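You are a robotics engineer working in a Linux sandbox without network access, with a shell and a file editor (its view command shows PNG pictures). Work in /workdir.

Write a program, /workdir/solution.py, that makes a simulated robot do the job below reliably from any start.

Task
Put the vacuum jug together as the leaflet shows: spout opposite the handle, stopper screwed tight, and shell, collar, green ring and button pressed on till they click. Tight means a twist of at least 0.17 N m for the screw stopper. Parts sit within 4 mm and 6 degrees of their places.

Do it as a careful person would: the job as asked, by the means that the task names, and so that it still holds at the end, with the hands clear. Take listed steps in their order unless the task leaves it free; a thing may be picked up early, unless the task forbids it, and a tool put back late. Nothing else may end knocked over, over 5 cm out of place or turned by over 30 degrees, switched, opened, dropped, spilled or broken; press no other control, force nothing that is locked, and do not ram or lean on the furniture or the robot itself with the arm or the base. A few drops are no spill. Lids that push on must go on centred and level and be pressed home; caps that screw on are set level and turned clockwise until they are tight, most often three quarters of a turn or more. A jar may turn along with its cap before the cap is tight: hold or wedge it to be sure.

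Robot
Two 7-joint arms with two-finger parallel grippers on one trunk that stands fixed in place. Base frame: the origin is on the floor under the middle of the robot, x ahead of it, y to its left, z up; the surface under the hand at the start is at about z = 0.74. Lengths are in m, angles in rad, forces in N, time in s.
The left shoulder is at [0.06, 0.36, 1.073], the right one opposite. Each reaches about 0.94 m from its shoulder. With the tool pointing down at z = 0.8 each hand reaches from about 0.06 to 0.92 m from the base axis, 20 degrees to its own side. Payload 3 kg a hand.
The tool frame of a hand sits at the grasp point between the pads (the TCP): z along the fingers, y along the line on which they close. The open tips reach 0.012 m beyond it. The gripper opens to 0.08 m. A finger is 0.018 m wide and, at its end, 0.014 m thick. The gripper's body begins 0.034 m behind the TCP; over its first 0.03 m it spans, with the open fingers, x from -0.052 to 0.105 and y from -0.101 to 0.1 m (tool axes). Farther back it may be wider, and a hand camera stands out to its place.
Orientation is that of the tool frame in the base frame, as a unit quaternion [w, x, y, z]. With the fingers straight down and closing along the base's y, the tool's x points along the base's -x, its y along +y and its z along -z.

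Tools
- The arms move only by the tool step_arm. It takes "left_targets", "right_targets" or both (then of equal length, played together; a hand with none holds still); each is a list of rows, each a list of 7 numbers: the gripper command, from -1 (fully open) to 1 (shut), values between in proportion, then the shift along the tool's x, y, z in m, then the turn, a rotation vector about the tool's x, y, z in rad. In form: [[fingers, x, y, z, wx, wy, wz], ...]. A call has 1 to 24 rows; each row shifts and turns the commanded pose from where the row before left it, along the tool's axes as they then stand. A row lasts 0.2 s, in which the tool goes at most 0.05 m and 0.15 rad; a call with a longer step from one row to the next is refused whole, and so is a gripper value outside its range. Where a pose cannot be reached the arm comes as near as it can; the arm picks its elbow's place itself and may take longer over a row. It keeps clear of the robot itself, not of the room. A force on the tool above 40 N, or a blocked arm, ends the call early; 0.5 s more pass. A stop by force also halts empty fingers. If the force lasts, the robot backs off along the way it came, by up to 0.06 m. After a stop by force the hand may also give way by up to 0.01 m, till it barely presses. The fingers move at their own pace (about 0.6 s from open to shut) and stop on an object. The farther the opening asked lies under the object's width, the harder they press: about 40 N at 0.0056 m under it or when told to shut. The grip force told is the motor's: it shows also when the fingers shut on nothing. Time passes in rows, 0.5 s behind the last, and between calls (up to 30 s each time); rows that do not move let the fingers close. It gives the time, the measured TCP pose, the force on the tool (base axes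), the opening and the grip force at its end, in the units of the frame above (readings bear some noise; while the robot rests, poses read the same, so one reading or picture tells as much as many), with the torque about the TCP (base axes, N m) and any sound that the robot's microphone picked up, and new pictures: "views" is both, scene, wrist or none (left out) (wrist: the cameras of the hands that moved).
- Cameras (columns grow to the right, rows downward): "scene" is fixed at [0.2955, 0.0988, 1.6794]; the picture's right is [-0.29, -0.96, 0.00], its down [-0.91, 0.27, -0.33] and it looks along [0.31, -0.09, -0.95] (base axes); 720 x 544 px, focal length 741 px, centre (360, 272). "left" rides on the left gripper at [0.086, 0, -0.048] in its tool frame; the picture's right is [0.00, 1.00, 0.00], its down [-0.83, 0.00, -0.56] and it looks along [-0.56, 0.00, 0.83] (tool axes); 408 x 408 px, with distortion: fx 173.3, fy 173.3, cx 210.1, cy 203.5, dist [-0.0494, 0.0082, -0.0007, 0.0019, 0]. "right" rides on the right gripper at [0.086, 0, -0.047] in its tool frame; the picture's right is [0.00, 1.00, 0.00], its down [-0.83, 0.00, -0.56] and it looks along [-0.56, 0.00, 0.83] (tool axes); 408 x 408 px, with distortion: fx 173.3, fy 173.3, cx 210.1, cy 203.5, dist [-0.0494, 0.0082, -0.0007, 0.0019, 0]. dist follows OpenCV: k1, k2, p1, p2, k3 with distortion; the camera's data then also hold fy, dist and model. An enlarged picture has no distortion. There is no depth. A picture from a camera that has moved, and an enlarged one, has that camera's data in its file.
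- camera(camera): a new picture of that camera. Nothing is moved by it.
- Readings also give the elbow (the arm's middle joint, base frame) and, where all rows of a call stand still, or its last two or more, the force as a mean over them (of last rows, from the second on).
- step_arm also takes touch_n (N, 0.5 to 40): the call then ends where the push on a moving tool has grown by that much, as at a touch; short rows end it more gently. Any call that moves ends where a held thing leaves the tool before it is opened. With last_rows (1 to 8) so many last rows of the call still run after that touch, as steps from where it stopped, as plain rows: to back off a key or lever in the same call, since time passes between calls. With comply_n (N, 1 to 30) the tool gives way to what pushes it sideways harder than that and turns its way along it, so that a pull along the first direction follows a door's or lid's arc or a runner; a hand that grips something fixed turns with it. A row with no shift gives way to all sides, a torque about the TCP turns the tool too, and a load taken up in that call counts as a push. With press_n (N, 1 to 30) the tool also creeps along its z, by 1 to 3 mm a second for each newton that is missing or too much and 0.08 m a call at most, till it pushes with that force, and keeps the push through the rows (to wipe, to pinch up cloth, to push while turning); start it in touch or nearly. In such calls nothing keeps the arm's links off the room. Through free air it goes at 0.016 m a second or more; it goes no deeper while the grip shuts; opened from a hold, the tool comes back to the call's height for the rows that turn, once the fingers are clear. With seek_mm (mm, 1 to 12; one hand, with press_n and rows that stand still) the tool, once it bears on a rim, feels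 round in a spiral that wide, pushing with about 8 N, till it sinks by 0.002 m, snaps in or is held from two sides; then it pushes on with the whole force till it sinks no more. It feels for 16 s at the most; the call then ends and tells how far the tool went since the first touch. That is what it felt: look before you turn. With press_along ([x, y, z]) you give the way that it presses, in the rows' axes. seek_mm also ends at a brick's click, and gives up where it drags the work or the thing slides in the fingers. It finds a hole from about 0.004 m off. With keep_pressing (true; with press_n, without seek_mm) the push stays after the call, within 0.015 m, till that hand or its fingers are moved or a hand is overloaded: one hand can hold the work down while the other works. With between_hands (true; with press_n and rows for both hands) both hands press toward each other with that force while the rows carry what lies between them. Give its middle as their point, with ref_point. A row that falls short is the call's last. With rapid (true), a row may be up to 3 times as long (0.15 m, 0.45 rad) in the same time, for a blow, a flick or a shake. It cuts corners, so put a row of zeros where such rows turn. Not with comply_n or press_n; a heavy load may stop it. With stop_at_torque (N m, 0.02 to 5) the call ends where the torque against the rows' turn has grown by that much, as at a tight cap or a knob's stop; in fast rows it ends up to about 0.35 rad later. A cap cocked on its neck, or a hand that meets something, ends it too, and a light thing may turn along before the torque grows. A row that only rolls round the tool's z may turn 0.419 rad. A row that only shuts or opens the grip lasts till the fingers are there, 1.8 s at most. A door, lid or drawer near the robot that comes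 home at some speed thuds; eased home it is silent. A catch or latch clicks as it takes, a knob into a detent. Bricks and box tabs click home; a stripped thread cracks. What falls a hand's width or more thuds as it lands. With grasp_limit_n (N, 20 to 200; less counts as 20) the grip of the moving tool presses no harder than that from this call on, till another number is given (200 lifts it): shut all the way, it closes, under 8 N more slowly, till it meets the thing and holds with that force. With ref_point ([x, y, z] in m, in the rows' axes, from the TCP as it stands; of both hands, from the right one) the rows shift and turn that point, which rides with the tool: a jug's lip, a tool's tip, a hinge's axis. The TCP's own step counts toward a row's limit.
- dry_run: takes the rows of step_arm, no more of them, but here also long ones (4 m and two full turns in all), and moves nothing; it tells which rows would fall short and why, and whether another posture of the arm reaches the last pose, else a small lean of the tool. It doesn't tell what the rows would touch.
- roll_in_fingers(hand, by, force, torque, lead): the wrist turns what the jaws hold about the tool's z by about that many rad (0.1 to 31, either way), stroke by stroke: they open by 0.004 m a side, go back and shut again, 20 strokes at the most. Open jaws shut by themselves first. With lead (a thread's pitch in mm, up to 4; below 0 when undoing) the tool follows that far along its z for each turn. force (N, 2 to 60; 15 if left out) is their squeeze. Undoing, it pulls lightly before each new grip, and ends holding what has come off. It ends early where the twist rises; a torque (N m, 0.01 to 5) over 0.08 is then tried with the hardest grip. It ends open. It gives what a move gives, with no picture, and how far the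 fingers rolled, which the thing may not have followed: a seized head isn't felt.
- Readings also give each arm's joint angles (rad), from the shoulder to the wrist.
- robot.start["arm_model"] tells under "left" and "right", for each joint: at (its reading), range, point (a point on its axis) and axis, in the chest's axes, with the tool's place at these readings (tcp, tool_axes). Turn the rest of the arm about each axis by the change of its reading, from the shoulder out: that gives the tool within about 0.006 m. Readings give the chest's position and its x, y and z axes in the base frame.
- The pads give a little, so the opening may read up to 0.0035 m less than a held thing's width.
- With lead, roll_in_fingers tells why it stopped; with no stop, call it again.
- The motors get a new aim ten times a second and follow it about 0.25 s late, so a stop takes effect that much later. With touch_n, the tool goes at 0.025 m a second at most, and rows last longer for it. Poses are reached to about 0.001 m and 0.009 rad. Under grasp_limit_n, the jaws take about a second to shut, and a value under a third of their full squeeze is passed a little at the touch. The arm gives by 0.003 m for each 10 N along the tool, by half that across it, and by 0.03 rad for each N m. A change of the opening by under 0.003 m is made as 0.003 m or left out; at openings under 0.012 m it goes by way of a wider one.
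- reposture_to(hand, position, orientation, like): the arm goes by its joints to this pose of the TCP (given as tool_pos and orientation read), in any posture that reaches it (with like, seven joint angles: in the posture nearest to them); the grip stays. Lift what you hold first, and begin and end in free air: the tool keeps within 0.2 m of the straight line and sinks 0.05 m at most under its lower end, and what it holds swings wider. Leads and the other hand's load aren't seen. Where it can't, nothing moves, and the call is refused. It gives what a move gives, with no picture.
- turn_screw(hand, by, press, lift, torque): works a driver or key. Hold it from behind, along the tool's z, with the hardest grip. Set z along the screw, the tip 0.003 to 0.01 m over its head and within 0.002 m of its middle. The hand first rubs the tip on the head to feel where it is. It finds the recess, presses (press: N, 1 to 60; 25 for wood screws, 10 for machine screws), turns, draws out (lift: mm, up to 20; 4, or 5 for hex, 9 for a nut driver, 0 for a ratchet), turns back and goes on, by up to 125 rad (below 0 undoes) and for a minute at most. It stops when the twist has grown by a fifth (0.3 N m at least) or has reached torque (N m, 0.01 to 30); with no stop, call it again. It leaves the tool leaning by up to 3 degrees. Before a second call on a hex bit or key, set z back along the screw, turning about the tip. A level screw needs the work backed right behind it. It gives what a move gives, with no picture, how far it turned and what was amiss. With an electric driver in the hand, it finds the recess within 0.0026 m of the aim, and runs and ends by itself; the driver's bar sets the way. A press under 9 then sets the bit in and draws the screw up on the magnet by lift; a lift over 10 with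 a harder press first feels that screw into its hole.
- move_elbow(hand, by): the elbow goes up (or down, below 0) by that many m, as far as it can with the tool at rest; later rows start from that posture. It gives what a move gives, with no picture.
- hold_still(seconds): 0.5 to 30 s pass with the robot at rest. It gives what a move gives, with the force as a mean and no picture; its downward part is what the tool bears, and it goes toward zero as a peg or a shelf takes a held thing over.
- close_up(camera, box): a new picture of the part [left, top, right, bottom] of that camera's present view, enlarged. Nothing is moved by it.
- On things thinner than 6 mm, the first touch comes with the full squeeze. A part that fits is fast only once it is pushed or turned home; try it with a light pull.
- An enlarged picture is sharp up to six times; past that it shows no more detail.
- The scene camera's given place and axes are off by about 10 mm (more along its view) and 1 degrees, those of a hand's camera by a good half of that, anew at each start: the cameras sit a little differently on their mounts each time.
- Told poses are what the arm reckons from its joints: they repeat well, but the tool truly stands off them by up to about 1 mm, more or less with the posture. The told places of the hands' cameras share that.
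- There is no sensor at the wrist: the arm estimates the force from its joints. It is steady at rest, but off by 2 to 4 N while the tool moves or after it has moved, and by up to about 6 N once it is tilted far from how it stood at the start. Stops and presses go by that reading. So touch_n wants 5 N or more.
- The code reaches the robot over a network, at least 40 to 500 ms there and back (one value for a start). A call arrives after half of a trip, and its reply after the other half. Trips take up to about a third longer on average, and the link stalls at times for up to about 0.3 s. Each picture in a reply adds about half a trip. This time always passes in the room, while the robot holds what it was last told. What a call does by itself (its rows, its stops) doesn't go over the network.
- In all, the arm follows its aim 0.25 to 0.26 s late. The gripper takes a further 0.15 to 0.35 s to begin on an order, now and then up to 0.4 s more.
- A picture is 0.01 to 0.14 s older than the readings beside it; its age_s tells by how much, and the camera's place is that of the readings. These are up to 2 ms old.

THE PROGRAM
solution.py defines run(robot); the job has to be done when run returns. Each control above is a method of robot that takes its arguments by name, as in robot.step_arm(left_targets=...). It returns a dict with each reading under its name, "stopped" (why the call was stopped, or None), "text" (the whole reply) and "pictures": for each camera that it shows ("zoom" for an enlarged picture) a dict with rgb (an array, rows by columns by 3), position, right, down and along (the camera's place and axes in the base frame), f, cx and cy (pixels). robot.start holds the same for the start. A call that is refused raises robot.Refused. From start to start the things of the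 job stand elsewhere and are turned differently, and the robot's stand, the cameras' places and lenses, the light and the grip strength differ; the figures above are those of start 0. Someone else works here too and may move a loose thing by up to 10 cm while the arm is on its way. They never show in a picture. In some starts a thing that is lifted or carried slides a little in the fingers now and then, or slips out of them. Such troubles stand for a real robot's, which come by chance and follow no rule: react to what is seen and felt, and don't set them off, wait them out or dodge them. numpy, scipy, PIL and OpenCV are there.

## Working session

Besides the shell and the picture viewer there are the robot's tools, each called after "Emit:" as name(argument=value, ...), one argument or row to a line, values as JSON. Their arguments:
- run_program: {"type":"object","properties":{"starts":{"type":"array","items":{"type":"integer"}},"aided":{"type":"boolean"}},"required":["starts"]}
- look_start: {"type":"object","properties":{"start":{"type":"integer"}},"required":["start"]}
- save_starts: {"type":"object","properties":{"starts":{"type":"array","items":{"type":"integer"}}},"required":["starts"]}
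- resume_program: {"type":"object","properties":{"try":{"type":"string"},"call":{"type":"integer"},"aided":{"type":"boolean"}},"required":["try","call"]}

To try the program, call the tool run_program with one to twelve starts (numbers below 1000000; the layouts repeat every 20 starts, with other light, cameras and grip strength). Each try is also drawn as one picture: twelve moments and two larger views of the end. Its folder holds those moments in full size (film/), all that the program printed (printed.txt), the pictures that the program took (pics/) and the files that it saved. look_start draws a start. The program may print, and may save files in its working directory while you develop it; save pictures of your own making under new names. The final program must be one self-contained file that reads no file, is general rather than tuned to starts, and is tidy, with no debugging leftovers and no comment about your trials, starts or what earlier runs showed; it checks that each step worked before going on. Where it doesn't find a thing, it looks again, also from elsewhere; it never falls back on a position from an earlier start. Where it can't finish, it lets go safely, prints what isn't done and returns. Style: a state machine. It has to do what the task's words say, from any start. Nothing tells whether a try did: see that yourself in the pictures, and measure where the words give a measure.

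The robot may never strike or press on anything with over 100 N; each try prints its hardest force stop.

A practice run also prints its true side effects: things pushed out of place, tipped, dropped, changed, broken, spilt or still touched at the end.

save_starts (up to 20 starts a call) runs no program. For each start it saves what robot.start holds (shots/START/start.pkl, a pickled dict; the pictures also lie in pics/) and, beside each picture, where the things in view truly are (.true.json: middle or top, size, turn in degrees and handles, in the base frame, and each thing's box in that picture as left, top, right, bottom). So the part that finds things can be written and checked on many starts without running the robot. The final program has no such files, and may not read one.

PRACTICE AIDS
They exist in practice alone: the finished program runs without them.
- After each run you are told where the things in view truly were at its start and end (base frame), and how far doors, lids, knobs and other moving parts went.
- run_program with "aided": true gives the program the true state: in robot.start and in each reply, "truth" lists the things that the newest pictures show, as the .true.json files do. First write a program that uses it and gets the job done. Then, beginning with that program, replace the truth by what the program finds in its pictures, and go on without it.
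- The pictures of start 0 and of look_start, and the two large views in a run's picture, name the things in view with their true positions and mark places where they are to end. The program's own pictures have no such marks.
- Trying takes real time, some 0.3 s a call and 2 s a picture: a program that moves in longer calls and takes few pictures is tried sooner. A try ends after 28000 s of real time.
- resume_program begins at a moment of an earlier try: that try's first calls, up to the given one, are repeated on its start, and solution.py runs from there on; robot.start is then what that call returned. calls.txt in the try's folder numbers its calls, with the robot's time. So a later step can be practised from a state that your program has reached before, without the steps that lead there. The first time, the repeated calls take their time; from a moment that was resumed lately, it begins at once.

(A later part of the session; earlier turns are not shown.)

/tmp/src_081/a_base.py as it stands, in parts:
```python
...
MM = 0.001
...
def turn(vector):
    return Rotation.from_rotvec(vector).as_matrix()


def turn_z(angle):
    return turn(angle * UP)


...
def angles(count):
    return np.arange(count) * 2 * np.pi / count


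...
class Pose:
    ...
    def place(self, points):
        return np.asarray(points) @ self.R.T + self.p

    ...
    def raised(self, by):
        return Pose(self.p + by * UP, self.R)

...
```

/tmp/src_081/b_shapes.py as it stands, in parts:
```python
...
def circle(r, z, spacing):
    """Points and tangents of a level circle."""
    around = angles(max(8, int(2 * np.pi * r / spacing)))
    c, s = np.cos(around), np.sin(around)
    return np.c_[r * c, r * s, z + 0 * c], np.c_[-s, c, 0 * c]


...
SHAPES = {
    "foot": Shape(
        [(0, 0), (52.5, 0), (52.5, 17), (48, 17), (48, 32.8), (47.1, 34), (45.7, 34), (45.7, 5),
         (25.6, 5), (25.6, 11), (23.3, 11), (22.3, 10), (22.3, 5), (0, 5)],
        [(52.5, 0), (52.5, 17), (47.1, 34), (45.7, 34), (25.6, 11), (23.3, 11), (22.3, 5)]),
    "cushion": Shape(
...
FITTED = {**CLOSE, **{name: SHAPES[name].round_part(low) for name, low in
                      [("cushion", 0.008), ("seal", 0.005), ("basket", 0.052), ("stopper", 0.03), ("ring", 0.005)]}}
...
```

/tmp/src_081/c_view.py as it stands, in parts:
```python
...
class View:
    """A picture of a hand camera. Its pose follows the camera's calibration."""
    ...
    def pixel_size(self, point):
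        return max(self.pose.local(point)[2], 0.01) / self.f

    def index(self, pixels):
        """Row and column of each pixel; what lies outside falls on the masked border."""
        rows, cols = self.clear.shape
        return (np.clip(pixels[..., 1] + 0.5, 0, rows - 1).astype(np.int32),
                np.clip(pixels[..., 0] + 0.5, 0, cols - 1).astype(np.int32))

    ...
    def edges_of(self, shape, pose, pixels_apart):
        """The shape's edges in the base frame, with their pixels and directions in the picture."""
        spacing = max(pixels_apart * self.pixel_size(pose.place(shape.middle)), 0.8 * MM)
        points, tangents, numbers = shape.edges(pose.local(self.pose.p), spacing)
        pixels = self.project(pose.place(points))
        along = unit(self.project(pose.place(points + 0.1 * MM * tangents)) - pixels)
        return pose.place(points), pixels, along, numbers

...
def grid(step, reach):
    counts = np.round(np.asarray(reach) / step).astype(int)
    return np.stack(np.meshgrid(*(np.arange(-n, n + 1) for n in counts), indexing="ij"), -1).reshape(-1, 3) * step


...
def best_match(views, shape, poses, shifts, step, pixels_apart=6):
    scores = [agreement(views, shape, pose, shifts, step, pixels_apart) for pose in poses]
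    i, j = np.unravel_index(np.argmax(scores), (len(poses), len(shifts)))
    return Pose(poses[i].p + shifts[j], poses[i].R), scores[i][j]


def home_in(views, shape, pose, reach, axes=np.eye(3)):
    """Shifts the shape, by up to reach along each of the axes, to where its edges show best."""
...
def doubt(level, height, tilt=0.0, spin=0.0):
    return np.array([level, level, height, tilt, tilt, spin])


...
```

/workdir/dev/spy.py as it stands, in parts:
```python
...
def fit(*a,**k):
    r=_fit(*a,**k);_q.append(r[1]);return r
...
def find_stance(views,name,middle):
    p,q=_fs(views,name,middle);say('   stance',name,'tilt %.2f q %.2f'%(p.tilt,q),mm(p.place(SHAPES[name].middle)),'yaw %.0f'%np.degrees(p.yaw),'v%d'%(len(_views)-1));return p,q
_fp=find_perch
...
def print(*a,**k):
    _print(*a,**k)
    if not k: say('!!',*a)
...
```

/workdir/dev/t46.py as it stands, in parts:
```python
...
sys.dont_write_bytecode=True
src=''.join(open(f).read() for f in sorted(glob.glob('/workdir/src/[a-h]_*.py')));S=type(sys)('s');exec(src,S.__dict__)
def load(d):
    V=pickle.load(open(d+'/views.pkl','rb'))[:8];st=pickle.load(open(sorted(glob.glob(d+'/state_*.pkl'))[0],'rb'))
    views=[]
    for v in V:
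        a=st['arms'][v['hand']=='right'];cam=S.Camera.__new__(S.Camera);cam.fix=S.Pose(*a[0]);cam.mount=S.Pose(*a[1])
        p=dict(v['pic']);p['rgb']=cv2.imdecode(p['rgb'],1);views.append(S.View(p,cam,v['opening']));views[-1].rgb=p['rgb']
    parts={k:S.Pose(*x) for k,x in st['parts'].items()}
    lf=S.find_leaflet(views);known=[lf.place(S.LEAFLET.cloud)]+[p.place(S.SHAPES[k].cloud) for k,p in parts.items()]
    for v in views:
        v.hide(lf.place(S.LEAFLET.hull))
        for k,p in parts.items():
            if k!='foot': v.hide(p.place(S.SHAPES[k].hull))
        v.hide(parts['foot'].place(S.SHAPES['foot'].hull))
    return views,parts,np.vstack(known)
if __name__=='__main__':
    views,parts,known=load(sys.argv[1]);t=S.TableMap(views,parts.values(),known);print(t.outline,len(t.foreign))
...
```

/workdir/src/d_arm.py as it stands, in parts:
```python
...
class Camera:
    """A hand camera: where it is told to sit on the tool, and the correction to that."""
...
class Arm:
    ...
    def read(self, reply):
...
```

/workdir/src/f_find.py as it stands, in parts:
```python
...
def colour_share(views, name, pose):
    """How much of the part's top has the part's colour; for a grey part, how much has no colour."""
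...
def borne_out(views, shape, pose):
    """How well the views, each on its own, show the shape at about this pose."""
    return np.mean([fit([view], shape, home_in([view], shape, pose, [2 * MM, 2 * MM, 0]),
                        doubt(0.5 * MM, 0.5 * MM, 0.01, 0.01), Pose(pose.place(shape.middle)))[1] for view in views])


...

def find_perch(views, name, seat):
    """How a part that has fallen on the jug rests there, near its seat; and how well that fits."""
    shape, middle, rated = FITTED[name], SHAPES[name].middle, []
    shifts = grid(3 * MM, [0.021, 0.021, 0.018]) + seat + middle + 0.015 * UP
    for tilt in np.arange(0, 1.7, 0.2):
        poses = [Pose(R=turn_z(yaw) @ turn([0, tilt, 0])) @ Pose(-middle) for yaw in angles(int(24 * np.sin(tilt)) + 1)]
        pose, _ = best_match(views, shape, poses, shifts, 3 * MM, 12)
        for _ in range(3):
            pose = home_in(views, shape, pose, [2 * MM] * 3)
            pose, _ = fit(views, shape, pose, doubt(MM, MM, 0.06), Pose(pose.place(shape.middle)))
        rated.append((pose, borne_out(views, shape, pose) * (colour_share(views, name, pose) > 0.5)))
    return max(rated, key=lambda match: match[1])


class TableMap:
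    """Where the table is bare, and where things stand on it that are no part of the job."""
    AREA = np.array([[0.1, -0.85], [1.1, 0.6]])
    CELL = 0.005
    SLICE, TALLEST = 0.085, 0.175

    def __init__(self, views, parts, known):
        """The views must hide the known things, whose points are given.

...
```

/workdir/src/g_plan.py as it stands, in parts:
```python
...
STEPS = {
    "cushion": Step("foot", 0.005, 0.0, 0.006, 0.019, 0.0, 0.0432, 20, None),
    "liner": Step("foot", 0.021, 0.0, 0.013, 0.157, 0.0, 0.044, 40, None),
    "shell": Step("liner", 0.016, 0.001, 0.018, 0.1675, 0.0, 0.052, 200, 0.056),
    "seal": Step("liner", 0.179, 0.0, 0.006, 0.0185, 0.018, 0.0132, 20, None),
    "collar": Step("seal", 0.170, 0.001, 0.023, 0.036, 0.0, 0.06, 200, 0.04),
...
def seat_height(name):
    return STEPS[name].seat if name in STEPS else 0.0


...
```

View /workdir/runs/092_start313/film.png

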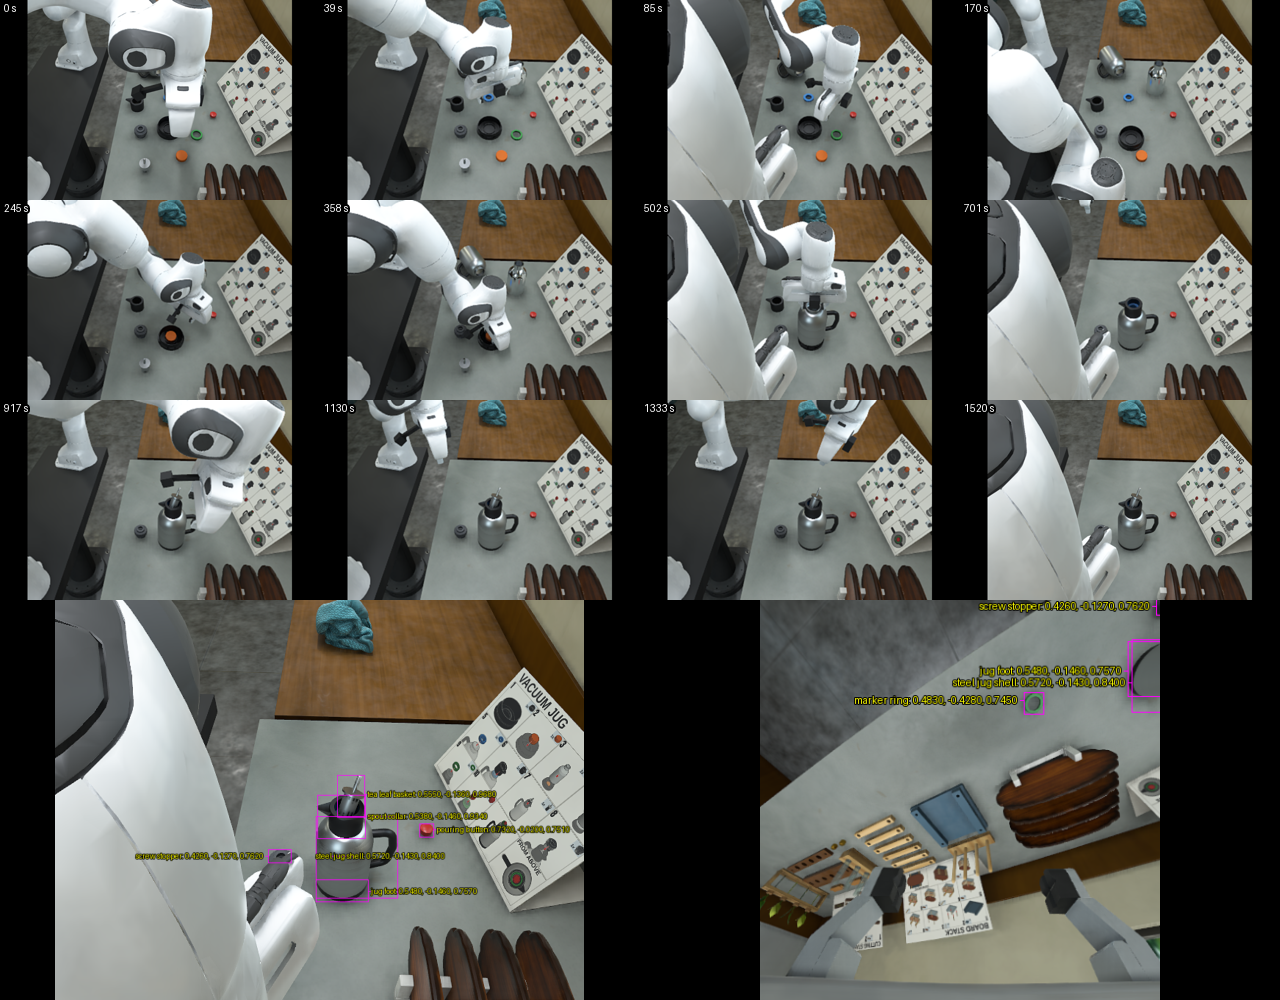

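```bash
cd /workdir && cat src/b_shapes.py | sed -n 1,220p
```

```text
# ---------------------------------------------------------------- the parts

def line(a, b, spacing):
    count = int(np.linalg.norm(b - a) / spacing)
    return a + (np.arange(count)[:, None] + 0.5) / max(count, 1) * (b - a)


def straight(a, b, spacing):
    """Points and tangents of a straight edge."""
    points = line(a, b, spacing)
    return points, np.tile(unit(b - a), (len(points), 1))


def circle(r, z, spacing):
    """Points and tangents of a level circle."""
    around = angles(max(8, int(2 * np.pi * r / spacing)))
    c, s = np.cos(around), np.sin(around)
    return np.c_[r * c, r * s, z + 0 * c], np.c_[-s, c, 0 * c]


class Shape:
    """A solid of revolution, perhaps with a handle or a spout.

    outline: the closed section, anticlockwise in (radius, height).
    rims: the circles of the outline that show as edges.
    bends: smooth circles of it, which show only against the background.
    rods: (from, to, radius) of what stands out from the side; a bare edge has radius 0.
    """
    CELL = 0.25 * MM

    def __init__(self, outline, rims, bends=(), rods=()):
        self.outline = np.array(outline) * MM
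        self.rims = np.array(rims) * MM
        self.bends = [outline.index(bend) for bend in bends]
        self.rods = [(np.array(a) * MM, np.array(b) * MM, r * MM) for a, b, r in rods]
        self.radius, self.height = self.outline.max(0)
        self.span = np.hypot(self.radius, self.height / 2)
        self.middle = self.height / 2 * UP
        solid = np.zeros((int(self.height / self.CELL) + 5, int(self.radius / self.CELL) + 4), np.uint8)
        cv2.fillPoly(solid, [np.round(self.outline / self.CELL + [0, 2]).astype(np.int32)], 1)
        self.solid = cv2.erode(solid, np.ones((3, 3), np.uint8)).astype(bool)
        self.hull = np.vstack([circle(r, z, 6 * MM)[0] for r, z in self.outline])
        skin = [point for a, b in zip(self.outline, self.outline[1:]) if b[1] >= a[1] for point in line(a, b, 12 * MM)]
        self.cloud = np.vstack([self.hull, *(circle(r, z, 7 * MM)[0] for r, z in skin),
                                *(line(a, b, 7 * MM) + r * side for a, b, r in self.rods
                                  for side in np.vstack([np.eye(3), -np.eye(3)]))])
        self.zone, self.body = (-1.0, 1.0), True

    def round_part(self, low=-MM, high=None):
        """The same shape, of which only the round body between two heights counts."""
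        part, high = copy.copy(self), high or self.height + MM
        part.zone, part.middle, part.rods = (low, high), (low + high) / 2 * UP, []
        part.hull = self.hull[(self.hull[:, 2] >= low) & (self.hull[:, 2] <= high)]
        return part

    def rods_alone(self, count=None):
        part = copy.copy(self)
        part.body, part.rods = False, self.rods[:count]
        return part

    @property
    def extent(self):
        return self.cloud if self.rods else self.hull

    def hidden(self, points, eye):
        steps = np.r_[0.6, 1.1, np.arange(1.8, 2 * self.span / MM, 1.3)] * MM
        rays = points[:, None] + unit(eye - points)[:, None] * steps[:, None]
        rows = np.clip(rays[..., 2] / self.CELL + 2.5, 0, self.solid.shape[0] - 1).astype(int)
        cols = np.hypot(rays[..., 0], rays[..., 1]) / self.CELL + 0.5
        return self.solid[rows, np.minimum(cols, self.solid.shape[1] - 1).astype(int)].any(1)

    def body_edges(self, eye, spacing):
        lines = [circle(r, z, spacing) for r, z in self.rims]
        for i in self.bends:
            points, tangents = circle(*self.outline[i], spacing)
            out = np.cross(tangents, UP)
            front = [((dz * out - dr * UP) * (eye - points)).sum(1) > 0
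                     for dr, dz in np.diff(self.outline[i - 1:i + 2], axis=0)]
            lines.append((points[front[0] != front[1]], tangents[front[0] != front[1]]))
        for (r0, z0), (r1, z1) in zip(self.outline, np.roll(self.outline, -1, 0)):
            if z1 - z0 < 4 * MM or r0 == r1 == 0:
                continue
            cosine = (r0 + (r1 - r0) / (z1 - z0) * (eye[2] - z0)) / max(np.hypot(*eye[:2]), 1e-6)
            if abs(cosine) < 0.98:
                for side in (-1, 1):
                    out = heading(bearing(eye) + side * np.arccos(cosine))
                    lines.append(straight(*[r0 * out + z0 * UP, r1 * out + z1 * UP][::side], spacing))
        return lines

    def edges(self, eye, spacing):
        """Points, tangents and edge numbers of what an eye (own frame) sees of the shape."""
        lines = self.body_edges(eye, spacing) if self.body else []
        for a, b, r in self.rods:
            out = r * unit(np.cross(b - a, eye - a))
            lines.append(straight(a + out, b + out, spacing))
            if r:
                lines.append(straight(b - out, a - out, spacing))
        points, tangents = (np.vstack(part) for part in zip(*lines))
        numbers = np.concatenate([np.full(len(edge[0]), i) for i, edge in enumerate(lines)])
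        seen = (points[:, 2] >= self.zone[0]) & (points[:, 2] <= self.zone[1])
        seen[seen] = ~self.hidden(points[seen], eye)
        return points[seen], tangents[seen], numbers[seen]


HANDLE = [(-53, 0, 128), (-81, 0, 127), (-90, 0, 118), (-93, 0, 85), (-87, 0, 47), (-77, 0, 39), (-53, 0, 36)]
SPOUT = [(27.5, -12.6, 46.8), (50.2, -4.0, 47.8), (50.2, 4.0, 47.8), (27.5, 12.6, 46.8)]

SHAPES = {
    "foot": Shape(
        [(0, 0), (52.5, 0), (52.5, 17), (48, 17), (48, 32.8), (47.1, 34), (45.7, 34), (45.7, 5),
         (25.6, 5), (25.6, 11), (23.3, 11), (22.3, 10), (22.3, 5), (0, 5)],
        [(52.5, 0), (52.5, 17), (47.1, 34), (45.7, 34), (25.6, 11), (23.3, 11), (22.3, 5)]),
    "cushion": Shape(
        [(0, 0), (20.8, 0), (21.6, 1), (21.6, 15), (20.8, 16), (0, 16)],
        [(21.6, 1), (20.8, 16)], [(21.6, 15)]),
    "liner": Shape(
        [(0, 0), (39, 0), (43, 5), (43, 111), (40, 120), (33, 131), (22, 142), (22, 164), (18, 164),
         (18, 140), (40, 112), (40, 6), (0, 6)],
        [(43, 5), (22, 142), (22, 164), (18, 164)], [(43, 111), (40, 120), (33, 131)]),
    "shell": Shape(
        [(52.5, 0), (52.5, 126), (45, 143), (26, 154), (26, 167), (25, 168), (22.8, 168),
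         (22.8, 151), (42, 140), (48.5, 125), (48.5, 0)],
        [(52.5, 0), (48.5, 0), (26, 167), (25, 168), (22.8, 168)],
        [(52.5, 126), (45, 143)], [(a, b, 7.5) for a, b in zip(HANDLE, HANDLE[1:])]),
    "seal": Shape(
        [(14.5, 0), (17.3, 0), (17.3, 6), (24.6, 6), (24.6, 13), (23.7, 14), (14.5, 14)],
        [(14.5, 0), (17.3, 0), (24.6, 6), (24.6, 13), (23.7, 14), (14.5, 14)]),
    "collar": Shape(
        [(26.6, 0), (30, 0), (30, 45.5), (28.7, 47), (21.4, 47), (20.2, 45.9), (20.2, 25), (26.6, 25)],
        [(26.6, 0), (30, 0), (28.7, 47), (21.4, 47), (20.2, 45.9), (20.2, 25)],
        [(30, 45.5)], [(a, b, 0) for a, b in zip(SPOUT, SPOUT[1:])]),
    "basket": Shape(
        [(0, 0), (11.5, 0), (14, 3), (14, 50), (19.25, 50), (19.25, 53), (4, 53), (4, 81.5), (2.8, 83), (0, 83)],
        [(14, 3), (19.25, 50), (19.25, 53), (2.8, 83)]),
    "stopper": Shape(
        [(7, 0), (18, 0), (19.2, 1.5), (19.2, 18.5), (25.2, 18.5), (25.2, 35), (24, 36), (16, 36),
         (16, 43), (15.1, 44), (9.55, 44), (9.55, 34), (0, 34), (0, 20), (7, 20)],
        [(19.2, 1.5), (25.2, 18.5), (24, 36), (16, 36), (16, 43), (15.1, 44), (9.55, 44)]),
    "ring": Shape(
        [(16.5, 0), (23.5, 0), (23.5, 9.5), (22.1, 11), (16.5, 11)],
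        [(23.5, 0), (16.5, 0), (23.5, 9.5), (22.1, 11), (16.5, 11)]),
    "button": Shape(
        [(0, 0), (8, 0), (9, 1.2), (9, 9.2), (14, 9.2), (14, 19), (8, 21), (0, 21.6)],
        [(9, 1.2), (14, 9.2), (14, 19)]),
}

# What is measured of a part from close by: while it is loose, and once it is in the jug.
CLOSE = {name: shape.round_part({"liner": 0.145, "shell": 0.155}.get(name, -MM)) for name, shape in SHAPES.items()}
FITTED = {**CLOSE, **{name: SHAPES[name].round_part(low) for name, low in
                      [("cushion", 0.008), ("seal", 0.005), ("basket", 0.052), ("stopper", 0.03), ("ring", 0.005)]}}
POINTERS = {"shell": SHAPES["shell"].rods_alone(1), "collar": SHAPES["collar"].rods_alone()}
SKIRT = SHAPES["shell"].round_part(high=0.05)
SEAL_BORE = SHAPES["seal"].round_part()
SEAL_BORE.rims = np.array([(14.5, 14), (14.5, 0)]) * MM

LEAFLET_CORNERS = [(0, -210, 0), (0, 210, 0), (134, 210, 265), (134, -210, 265)]
LEAFLET = Shape([(0, 0), (1, 0), (1, 1), (0, 1)], [],
                rods=[(LEAFLET_CORNERS[i - 1], LEAFLET_CORNERS[i], 0) for i in range(4)])
LEAFLET.hull = np.array(LEAFLET_CORNERS + [(193, -210, 0), (193, 210, 0)]) * MM
LEAFLET.cloud = np.vstack([line(point, point + [0, 0.42, 0], 0.012) for point in line(*LEAFLET.hull[[0, 3]], 0.012)])


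def top(name, pose):
    return pose.place(SHAPES[name].height * UP)


def summit(name, pose):
    """The higher end of a part's axis."""
    return max(pose.p, top(name, pose), key=lambda point: point[2])


def gap_under(name, pose):
    return pose.place(SHAPES[name].hull)[:, 2].min() - TABLE_Z


def on_table(name, pose):
    return pose.raised(-gap_under(name, pose))
```

```bash
cd /workdir && cat src/c_view.py
```

```text
# ---------------------------------------------------------------- pictures

def box_corners(xs, ys, zs):
    return np.array(list(itertools.product(xs, ys, zs)))


class View:
    """A picture of a hand camera. Its pose follows the camera's calibration."""
    BINS = 8

    def __init__(self, picture, camera, opening):
        self.camera = camera
        axes = np.column_stack([picture["right"], picture["down"], picture["along"]])
        self.told = Pose(picture["position"], Rotation.from_matrix(axes).as_matrix())
        self.f = picture["f"]
        self.centre = np.array([picture["cx"], picture["cy"]])
        self.dist = np.array(picture.get("dist", np.zeros(5)))
        self.tone = cv2.GaussianBlur(np.sqrt(picture["rgb"].astype(np.float32) + 6), (0, 0), 0.8)
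        self.faint = 0.06 + 2.0 * float(np.percentile(np.linalg.norm(self.slopes()[0], axis=2), 40))
        self.maps = {}
        self.clear = np.ones(self.tone.shape[:2], np.uint8)
        self.clear[[0, 1, -2, -1], :] = self.clear[:, [0, 1, -2, -1]] = 0
        self.hide_gripper(opening)

    @property
    def pose(self):
        return self.told @ self.camera.fix

    @property
    def tool(self):
        return self.told @ self.camera.mount.inverse()

    def slopes(self):
        return cv2.Sobel(self.tone, -1, 1, 0) / 8, cv2.Sobel(self.tone, -1, 0, 1) / 8

    def project(self, points, pose=None):
        v = (pose or self.pose).local(points)
        xy = v[..., :2] / np.maximum(v[..., 2:], 1e-3)
        if self.dist.any():
            k1, k2, p1, p2, _ = self.dist
            x, y = xy[..., 0], xy[..., 1]
            r2 = np.minimum(x * x + y * y, 4.0)
            gain = 1 + r2 * (k1 + k2 * r2) + 2 * (p1 * y + p2 * x)
            xy = np.stack([x * gain + p2 * r2, y * gain + p1 * r2], -1)
        return xy * self.f + self.centre

    def pixel_size(self, point):
        return max(self.pose.local(point)[2], 0.01) / self.f

    def index(self, pixels):
        """Row and column of each pixel; what lies outside falls on the masked border."""
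        rows, cols = self.clear.shape
        return (np.clip(pixels[..., 1] + 0.5, 0, rows - 1).astype(np.int32),
                np.clip(pixels[..., 0] + 0.5, 0, cols - 1).astype(np.int32))

    def hide(self, points):
        """Leaves out of all matching what the convex body with these points covers."""
        pixels = np.clip(self.project(points), -4000, 4000).astype(np.int32)
        hull = cv2.convexHull(pixels)
        cv2.fillConvexPoly(self.clear, hull, 0)
        cv2.polylines(self.clear, [hull], True, 0, 5)

    def hide_gripper(self, opening):
        tool, half = self.tool, opening / 2
        for side in (-1, 1):
            tip = box_corners([-0.0095, 0.0095], [half, half + 0.016], [-0.008, 0.0125])
            root = box_corners([-0.011, 0.011], [half + 0.008, half + 0.028], [-0.036])
            self.hide(tool.place(tip * [1, side, 1]))
            self.hide(tool.place(np.vstack([tip[::2], root]) * [1, side, 1]))
        self.hide(tool.place(box_corners([-0.02, 0.022], [-0.1, 0.1], [-0.033, -0.06])))

    def colours(self, points):
        """Hue (degrees), saturation and value at these points, and which of them are in view."""
        at = self.index(self.project(points))
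        return cv2.cvtColor(self.tone[at][None] ** 2 / 261, cv2.COLOR_RGB2HSV)[0], self.clear[at] > 0

    def edge_map(self, slack):
        """How plainly an edge of each direction passes within slack pixels of each pixel."""
        slack = int(round(slack))
        if slack not in self.maps:
            right, down = self.slopes()
            across = [np.linalg.norm(float(np.cos(a)) * down - float(np.sin(a)) * right, axis=2)
                      for a in angles(self.BINS) / 2]
            disc = cv2.getStructuringElement(cv2.MORPH_ELLIPSE, (2 * (slack // 2) + 1,) * 2)
            layers = []
            for k, strength in enumerate(across):
                excess = np.maximum(strength - across[(k + self.BINS // 2) % self.BINS] - 0.3 * self.faint, 0)
                layer = cv2.dilate(excess / (excess + 1.5 * self.faint), disc)
                layers.append((255 * cv2.GaussianBlur(layer, (0, 0), 0.3 + 0.4 * slack)).astype(np.uint8))
            self.maps[slack] = np.array(layers)
        return self.maps[slack]

    def edges_of(self, shape, pose, pixels_apart):
        """The shape's edges in the base frame, with their pixels and directions in the picture."""
        spacing = max(pixels_apart * self.pixel_size(pose.place(shape.middle)), 0.8 * MM)
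        points, tangents, numbers = shape.edges(pose.local(self.pose.p), spacing)
        pixels = self.project(pose.place(points))
        along = unit(self.project(pose.place(points + 0.1 * MM * tangents)) - pixels)
        return pose.place(points), pixels, along, numbers

    def agreement(self, shape, pose, shifts, step, pixels_apart):
        """For each shift of the shape: how well its edges show, and how much of it is in view."""
        points, _, along, _ = self.edges_of(shape, pose, pixels_apart)
        bins = np.round(np.arctan2(along[:, 1], along[:, 0]) * self.BINS / np.pi).astype(int) % self.BINS
        pixels = [self.project(points + some[:, None]) for some in np.array_split(shifts, len(shifts) // 500 + 1)]
        rows, cols = self.index(np.concatenate(pixels))
        clear = self.clear[rows, cols]
        shown = self.edge_map(step / self.pixel_size(pose.place(shape.middle)))[bins, rows, cols]
        count = clear.sum(1)
        return (shown * clear).sum(1) / 255 / np.maximum(count, 1), count / max(len(points), 1)

    def nearest_edges(self, pixels, along, reach):
        """Distance to the likeliest edge across each model point, and how plain that edge is."""
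        normals = along[:, ::-1] * [1, -1]
        offsets = np.arange(-2 * reach - 2, 2 * reach + 2.1, 0.5)
        band = 0
        for slide in (-2, 0, 2):
            at = (pixels + slide * along)[:, None] + offsets[:, None] * normals[:, None]
            band = band + cv2.remap(self.tone, at.astype(np.float32), None, cv2.INTER_CUBIC,
                                    borderMode=cv2.BORDER_REPLICATE) / 3
        slope = np.linalg.norm(np.gradient(band, 0.5, axis=1), axis=2)
        left, mid, right = slope[:, :-2], slope[:, 1:-1], slope[:, 2:]
        plain = mid / (mid + self.faint) * ((mid >= left) & (mid > right) & (mid > 0.5 * self.faint))
        best = (plain ** 2 * np.exp(-0.5 * (offsets[1:-1] / reach) ** 2)).argmax(1)
        at = np.arange(len(best)), best
        bend = np.minimum(left[at] - 2 * mid[at] + right[at], -1e-9)
        return normals, offsets[1:-1][best] + 0.25 * np.clip((left[at] - right[at]) / bend, -2, 2), plain[at]


def grid(step, reach):
    counts = np.round(np.asarray(reach) / step).astype(int)
    return np.stack(np.meshgrid(*(np.arange(-n, n + 1) for n in counts), indexing="ij"), -1).reshape(-1, 3) * step


def agreement(views, shape, pose, shifts, step, pixels_apart):
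    """Agreement over several views; a shape that is hardly in view counts for little."""
    total, weight = 0, 0.1 * len(views)
    for view in views:
        shown, share = view.agreement(shape, pose, shifts, step, pixels_apart)
        total, weight = total + shown * share, weight + share
    return total / weight


def best_match(views, shape, poses, shifts, step, pixels_apart=6):
    scores = [agreement(views, shape, pose, shifts, step, pixels_apart) for pose in poses]
    i, j = np.unravel_index(np.argmax(scores), (len(poses), len(shifts)))
    return Pose(poses[i].p + shifts[j], poses[i].R), scores[i][j]


def home_in(views, shape, pose, reach, axes=np.eye(3)):
    """Shifts the shape, by up to reach along each of the axes, to where its edges show best."""
    finest = 2 * min(view.pixel_size(pose.place(shape.middle)) for view in views)
    step = max(max(reach) / 8, finest)
    while True:
        pose, _ = best_match(views, shape, [pose], grid(step, reach) @ axes.T, step, 14)
        if step < 1.5 * finest:
            return pose
        reach, step = np.minimum(2 * step, reach), step / 2


def fit(views, shape, start, doubt, frame=None):
    """Fits the shape's edges to the views and tells what share of them is really there.

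    doubt: how far the pose may be from the start, along and about the axes of the frame.
    Every edge may lie a little wider or narrower than the model has it.
    """
    frame = frame or Pose(start.p)
    pose, twist = start, np.zeros(6)
    for reach in (3.0, 2.0, 1.5, 1.2):
        slopes, gaps, plain, groups, slop = [], [], [], [], []
        for view in views:
            points, pixels, along, numbers = view.edges_of(shape, pose, 5)
            keep = view.clear[view.index(pixels)] > 0
            if keep.sum() < 10:
                continue
            points, pixels, along = points[keep], pixels[keep], along[keep]
            normals, gap, strength = view.nearest_edges(pixels, along, reach)
            moves = [*frame.R.T, *(np.cross(axis, points - frame.p) for axis in frame.R.T)]
            slopes.append(np.array([((view.project(points + 1e-5 * move) - pixels) * normals).sum(1) / 1e-5
                                    for move in moves]).T)
            gaps.append(gap)
            plain.append(strength)
            _, group = np.unique(numbers[keep], return_inverse=True)
            groups.append(group + len(slop))
            slop += [0.2 + 0.05 * MM / view.pixel_size(pose.place(shape.middle))] * (group.max() + 1)
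        if not gaps:
            return start, 0.0
        gaps, plain = np.concatenate(gaps), np.concatenate(plain)
        design = np.hstack([np.vstack(slopes), np.eye(len(slop))[np.concatenate(groups)]])
        ridge = 1 / np.maximum(np.r_[doubt, slop], 1e-6) ** 2
        left = gaps
        for scale in (reach, reach / 2, 0.6, 0.6):
            weight = plain ** 2 / (1 + (left / scale) ** 2) ** 2 / 0.6 ** 2
            change = np.linalg.solve(design.T @ (design * weight[:, None]) + np.diag(ridge),
                                     design.T @ (weight * gaps) - ridge * np.r_[twist, np.zeros(len(slop))])
            left = gaps - design @ change
        twist += change[:6]
        pose = frame @ Pose(twist[:3], turn(twist[3:])) @ frame.inverse() @ start
    return pose, float(np.mean((plain > 0.45) * np.exp(-(left / 0.9) ** 2)))


def doubt(level, height, tilt=0.0, spin=0.0):
    return np.array([level, level, height, tilt, tilt, spin])


def turned_to_fit(views, shape, pose, reach):
    """An upright shell or collar, turned by up to reach to where its handle or spout shows."""
    rods, step = shape.rods_alone(), max(reach / 30, 0.015)
    poses = [pose.turned(by) for by in np.arange(-reach, reach, step)]
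    pose, _ = best_match(views, rods, poses, np.zeros((1, 3)), 0.03 * step, 3)
    return fit(views, rods, pose, doubt(0, 0, 0, step), pose)


def calibrate(camera, views, foot):
    """Corrects the camera's place on the hand so that all its views show the foot in one place.

    Returns that place and the number of views that agree on it.
    """
    shape = SHAPES["foot"]
    for reach, tilt in ((0.028, 0.015), (0.006, 0.004), (0.001, 0.001)):
        found = [fit([view], shape, home_in([view], shape, foot, [reach] * 3), doubt(reach, reach, tilt))
                 for view in views]
        rays = np.array([view.pose.local(pose.place(shape.middle)) for view, (pose, _) in zip(views, found)])
        weights = np.array([quality for _, quality in found]) ** 2 / (0.1 * MM + reach / 30)

        def misses(x):
            fix, middle = Pose(x[:3], turn(x[3:6])), [x[6], x[7], TABLE_Z + shape.middle[2]]
            miss = np.array([(view.told @ fix).local(middle) for view in views]) - rays
            return miss - 0.9 * (miss * unit(rays)).sum(1, keepdims=True) * unit(rays)

        x = least_squares(lambda x: np.r_[x[:6] / 0.012, (misses(x) * weights[:, None]).ravel()],
                          np.r_[camera.fix.p, turn_of(camera.fix.R), foot.p[:2]], x_scale=MM, loss="soft_l1").x
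        camera.fix, foot = Pose(x[:3], turn(x[3:6])), upright([x[6], x[7], TABLE_Z])
    return foot, sum(quality > 0.45 and np.linalg.norm(miss) < MM for (_, quality), miss in zip(found, misses(x)))
```

```bash
cd /workdir && cat > dev/t47.py <<'E'
import pickle,glob,numpy as np,sys,cv2,time
sys.dont_write_bytecode=True
src=''.join(open(f).read() for f in sorted(glob.glob('/workdir/src/[a-h]_*.py')));S=type(sys)('s');exec(src,S.__dict__)
_c={}
def views(d,ids):
    if d not in _c: _c[d]=pickle.load(open('/workdir/runs/'+d+'/views.pkl','rb'))
    out=[]
    for i in ids:
        v=_c[d][i];cam=S.Camera.__new__(S.Camera);cam.fix=S.Pose(*v['fix']);cam.mount=S.Pose(*v['mount'])
        p=dict(v['pic']);p['rgb']=cv2.imdecode(p['rgb'],1);w=S.View(p,cam,v['opening']);w.rgb=p['rgb'];w.spot=S.Pose(*v['pose']) if 'pose' in v else None;out.append(w)
    return out
def draw(vs,shape,pose,size=400):
    row=[]
    for v in vs:
        im=cv2.resize(v.rgb,None,fx=2,fy=2,interpolation=cv2.INTER_CUBIC)
        for x in v.edges_of(shape,pose,5)[1]: cv2.circle(im,tuple(np.round(x*2+.5).astype(int)),2,(255,255,0),-1)
        row.append(cv2.resize(im,(size,size),interpolation=cv2.INTER_AREA))
    return np.hstack(row)
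CASES=[('092_start313',56,'cushion'),('092_start313',149,'collar'),('092_start313',191,'basket'),('092_start305',53,'cushion'),('092_start305',181,'stopper')]+[('092_start305',i,'button') for i in (263,282,295,308,321,372)]
if __name__=='__main__':
    rows=[]
    for k,(d,i,n) in enumerate(CASES):
        vs=views(d,[i-2,i-1,i]);t=time.time();p,q=S.find_perch(vs,n,vs[0].spot.p)
        print(n,'tilt %.2f q %.2f'%(p.tilt,q),((p.p-vs[0].spot.p)*1e3).round(1),p.place(S.SHAPES[n].middle).round(4),'%.0fs'%(time.time()-t))
        if k in (2,5,6): rows.append(draw(vs,S.FITTED[n],p))
    cv2.imwrite('/workdir/v/p.png',np.vstack(rows)[...,::-1])
E
python3 dev/t47.py
```

```text
cushion tilt 0.20 q 0.83 [-1.4  6.9  4. ] [ 0.5475 -0.1422  0.7569] 2s
collar tilt 0.00 q 0.82 [ 0.8 -0.7  0.4] [ 0.548  -0.145   0.9339] 4s
basket tilt 0.02 q 0.35 [ 2.1 -5.2 15.3] [ 0.5499 -0.1438  0.9398] 3s
cushion tilt 0.29 q 0.86 [-2.2  8.   6.5] [0.4883 0.0939 0.7591] 2s
stopper tilt 0.42 q 0.89 [12.  -4.8 25.8] [0.4888 0.0713 0.9839] 4s
button tilt 0.53 q 0.45 [-3.5 -4.3  4. ] [0.3964 0.1201 0.9864] 2s
button tilt 0.06 q 0.46 [1.6 1.1 3.5] [0.3997 0.12   0.9873] 2s
button tilt 0.05 q 0.46 [1.5 0.8 4.7] [0.3997 0.1201 0.9885] 2s
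button tilt 0.08 q 0.44 [1.8 1.7 5.3] [0.3997 0.1204 0.9891] 2s
button tilt 0.37 q 0.39 [ 5.4 -3.   5. ] [0.4012 0.1187 0.9881] 3s
button tilt 0.17 q 0.45 [-1.7  4.3  0.7] [0.3979 0.1218 0.9844] 2s
```

View /workdir/v/p.png

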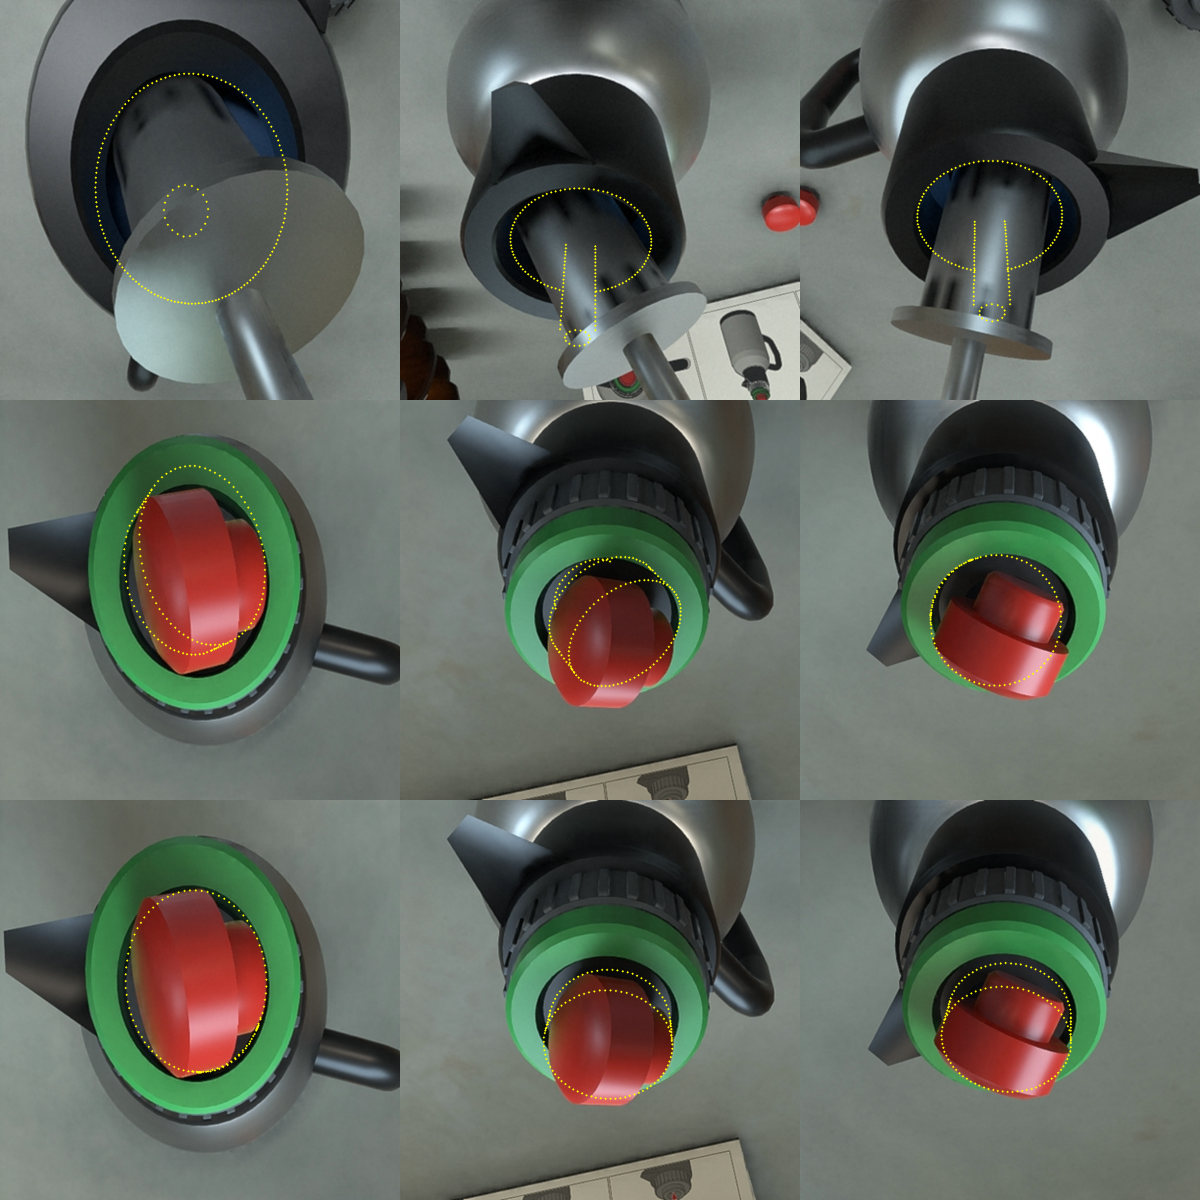

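```bash
cd /workdir && python3 - <<'E'
p='src/f_find.py';s=open(p).read()
a=s.index('def find_perch(');b=s.index('class TableMap')
s=s[:a]+'''def find_perch(views, name, spot):
    """How a part that has fallen on the jug rests there, near this point; and how well that fits."""
    shape, middle, rated = FITTED[name], SHAPES[name].middle, []
    step = min(shape.span / 8, 3 * MM)
    shifts = spot + middle + grid(step, [7 * step, 7 * step, max(0.018, 0.4 * shape.height)])
    for tilt in np.arange(0, 1.7, 0.2):
        poses = [Pose(R=turn_z(yaw) @ turn([0, tilt, 0])) @ Pose(-middle) for yaw in angles(int(24 * np.sin(tilt)) + 1)]
        matches = [best_match(views, shape, [pose], shifts, step, 12) for pose in poses]
        for pose, _ in sorted(matches, key=lambda match: -match[1])[:3]:
            for _ in range(3):
                pose = home_in(views, shape, pose, [2 * MM] * 3)
                pose, _ = fit(views, shape, pose, doubt(MM, MM, 0.06), Pose(pose.place(shape.middle)))
            rated.append((pose, borne_out(views, shape, pose) * (colour_share(views, name, pose) > 0.5)))
    return max(rated, key=lambda match: match[1])


'''+s[b:]
open(p,'w').write(s)
p='dev/t47.py';s=open(p).read()
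s=s.replace("S.find_perch(vs,n,vs[0].spot.p)","S.find_perch(vs,n,vs[0].spot.p+max(.015,.4*S.SHAPES[n].height)*S.UP)")
open(p,'w').write(s)
E
python3 dev/t47.py
```

```text
cushion tilt 0.20 q 0.83 [-1.4  6.9  4. ] [ 0.5475 -0.1422  0.7569] 3s
collar tilt 0.01 q 0.82 [ 0.5 -0.8  0.3] [ 0.5479 -0.1451  0.9338] 7s
basket tilt 1.61 q 0.41 [ 37.7 -40.8 101.9] [ 0.5754 -0.1391  0.9832] 8s
cushion tilt 0.29 q 0.86 [-2.2  8.   6.5] [0.4883 0.094  0.7591] 4s
stopper tilt 0.42 q 0.89 [12.  -4.8 25.8] [0.4888 0.0713 0.9839] 8s
button tilt 0.12 q 0.48 [ 1.8 -0.1  4.5] [0.3996 0.1199 0.9882] 5s
button tilt 1.21 q 0.78 [ 5.1 11.1 15.7] [0.3997 0.121  0.9926] 5s
button tilt 1.20 q 0.77 [ 5.1 11.  15.7] [0.3997 0.1209 0.9926] 5s
button tilt 0.18 q 0.46 [4.3 1.4 1.1] [0.4011 0.1204 0.9847] 5s
button tilt 1.20 q 0.78 [ 5.1 10.9 15.6] [0.3998 0.1208 0.9926] 5s
button tilt 0.13 q 0.46 [1.3 3.9 0.5] [0.3996 0.1217 0.9842] 5s
```

```bash
cd /workdir && grep -n "def look_at" -A22 src/d_arm.py; grep -n "def vantage" -A22 src/e_room.py; python3 - <<'E'
p='/workdir/src/c_view.py';s=open(p).read()
s=s.replace('''    def hide_gripper(self, opening):''','''    def hide_edges(self, shape, pose):
        """Leaves out of all matching the edges of a shape whose pose is known."""
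        width = int(0.8 * MM / self.pixel_size(pose.place(shape.middle))) + 1
        for pixel in self.edges_of(shape, pose, 2)[1]:
            cv2.circle(self.clear, np.clip(pixel, -4000, 4000).astype(int).tolist(), width, 0, -1)

    def hide_gripper(self, opening):''')
open(p,'w').write(s)
p='/workdir/dev/t47.py';s=open(p).read()
s=s.replace("vs=views(d,[i-2,i-1,i]);","vs=views(d,[i-2,i-1,i]);o=S.STEPS[n].onto;[v.hide_edges(S.FITTED[o],vs[0].spot.raised(S.seat_height(o)-S.STEPS[n].seat)) for v in vs];")
s=s.replace("        for x in v.edges_of","        im[cv2.resize(v.clear,None,fx=2,fy=2)==0]//=2\n        for x in v.edges_of")
open(p,'w').write(s)
E
python3 dev/t47.py
```

```text
226:    def look_at(self, shape, pose, margin):
227-        """An enlarged picture of a shape and the margin round it."""
228-        points = pose.place(shape.extent)[:, None] + margin * np.vstack([np.eye(3), -np.eye(3)])
229-        box = self.camera.frame(self.pose, points.reshape(-1, 3))
230-        return self.view(self.robot.close_up(camera=self.side, box=box)["pictures"]["zoom"])
231-
232-    def hide_part(self, view):
233-        if self.part:
234-            view.hide(self.part_pose.place(SHAPES[self.part].hull))
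235-        return view
73:def vantage(arm, point, yaw, obstacles, back, height):
74-    """A free tool pose that has the camera so far behind a point and at least so high over it, or None."""
75-    R = tool_down(point, yaw).R
76-    for lift in np.arange(height, max(height + 0.1, 0.42), 0.02):
77-        tool = Pose(point - back * heading(yaw) + lift * UP - R @ arm.camera.mount.p, R)
78-        if descent_clearance(arm, tool, arm.spread, obstacles, arm.load) > 0.015:
79-            return tool
80-    return None
81-
82-
83-def route(arm, goal, obstacles):
84-    """The lowest way up and across to over the goal that keeps well clear of everything."""
85-    best, best_gap, load = None, 0.0, arm.load
86-    stray = min(0.2 * apart(arm.pose.p, goal.p), 0.04)
87-    for height in np.arange(min(arm.pose.p[2], goal.p[2]), 1.3, 0.03):
88-        first, last = (pose.raised(max(height - pose.p[2], 0)) for pose in (arm.pose, goal))
89-        across = arm.sweep(first, last)
90-        if not all(arm.reaches(pose, strictly=False) for pose in across):
91-            continue
92-        gap = min(clearance(arm, pose, arm.spread, obstacles, load, stray) for pose in [first, *across])
93-        if load is not None:
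94-            gap = min(gap, *(pose.place(load)[:, 2].min() - TABLE_Z for pose in [first, *across]))
95-        if gap > best_gap + 0.002:
cushion tilt 0.20 q 0.85 [-1.5  6.9  4. ] [ 0.5475 -0.1422  0.7569] 4s
collar tilt 0.00 q 0.83 [ 0.7 -0.7  0.3] [ 0.548  -0.145   0.9338] 8s
basket tilt 1.62 q 0.36 [ 37.4 -41.2  99.8] [ 0.575  -0.1394  0.9807] 8s
cushion tilt 0.30 q 0.87 [-2.2  8.1  6.5] [0.4883 0.094  0.7591] 4s
stopper tilt 0.42 q 0.89 [12.  -4.8 25.8] [0.4888 0.0713 0.9839] 8s
button tilt 0.07 q 0.46 [1.1 2.4 3.9] [0.3994 0.1208 0.9877] 5s
button tilt 1.21 q 0.78 [ 5.1 11.2 15.8] [0.3997 0.121  0.9926] 5s
button tilt 1.20 q 0.80 [ 5.1 11.  15.7] [0.3997 0.1209 0.9926] 5s
button tilt 0.06 q 0.45 [1.7 1.  3.4] [0.3997 0.12   0.9872] 5s
button tilt 1.20 q 0.79 [ 5.1 10.9 15.6] [0.3998 0.1208 0.9926] 5s
button tilt 1.20 q 0.79 [ 4.8 10.9 16.1] [0.3995 0.1208 0.993 ] 5s
```

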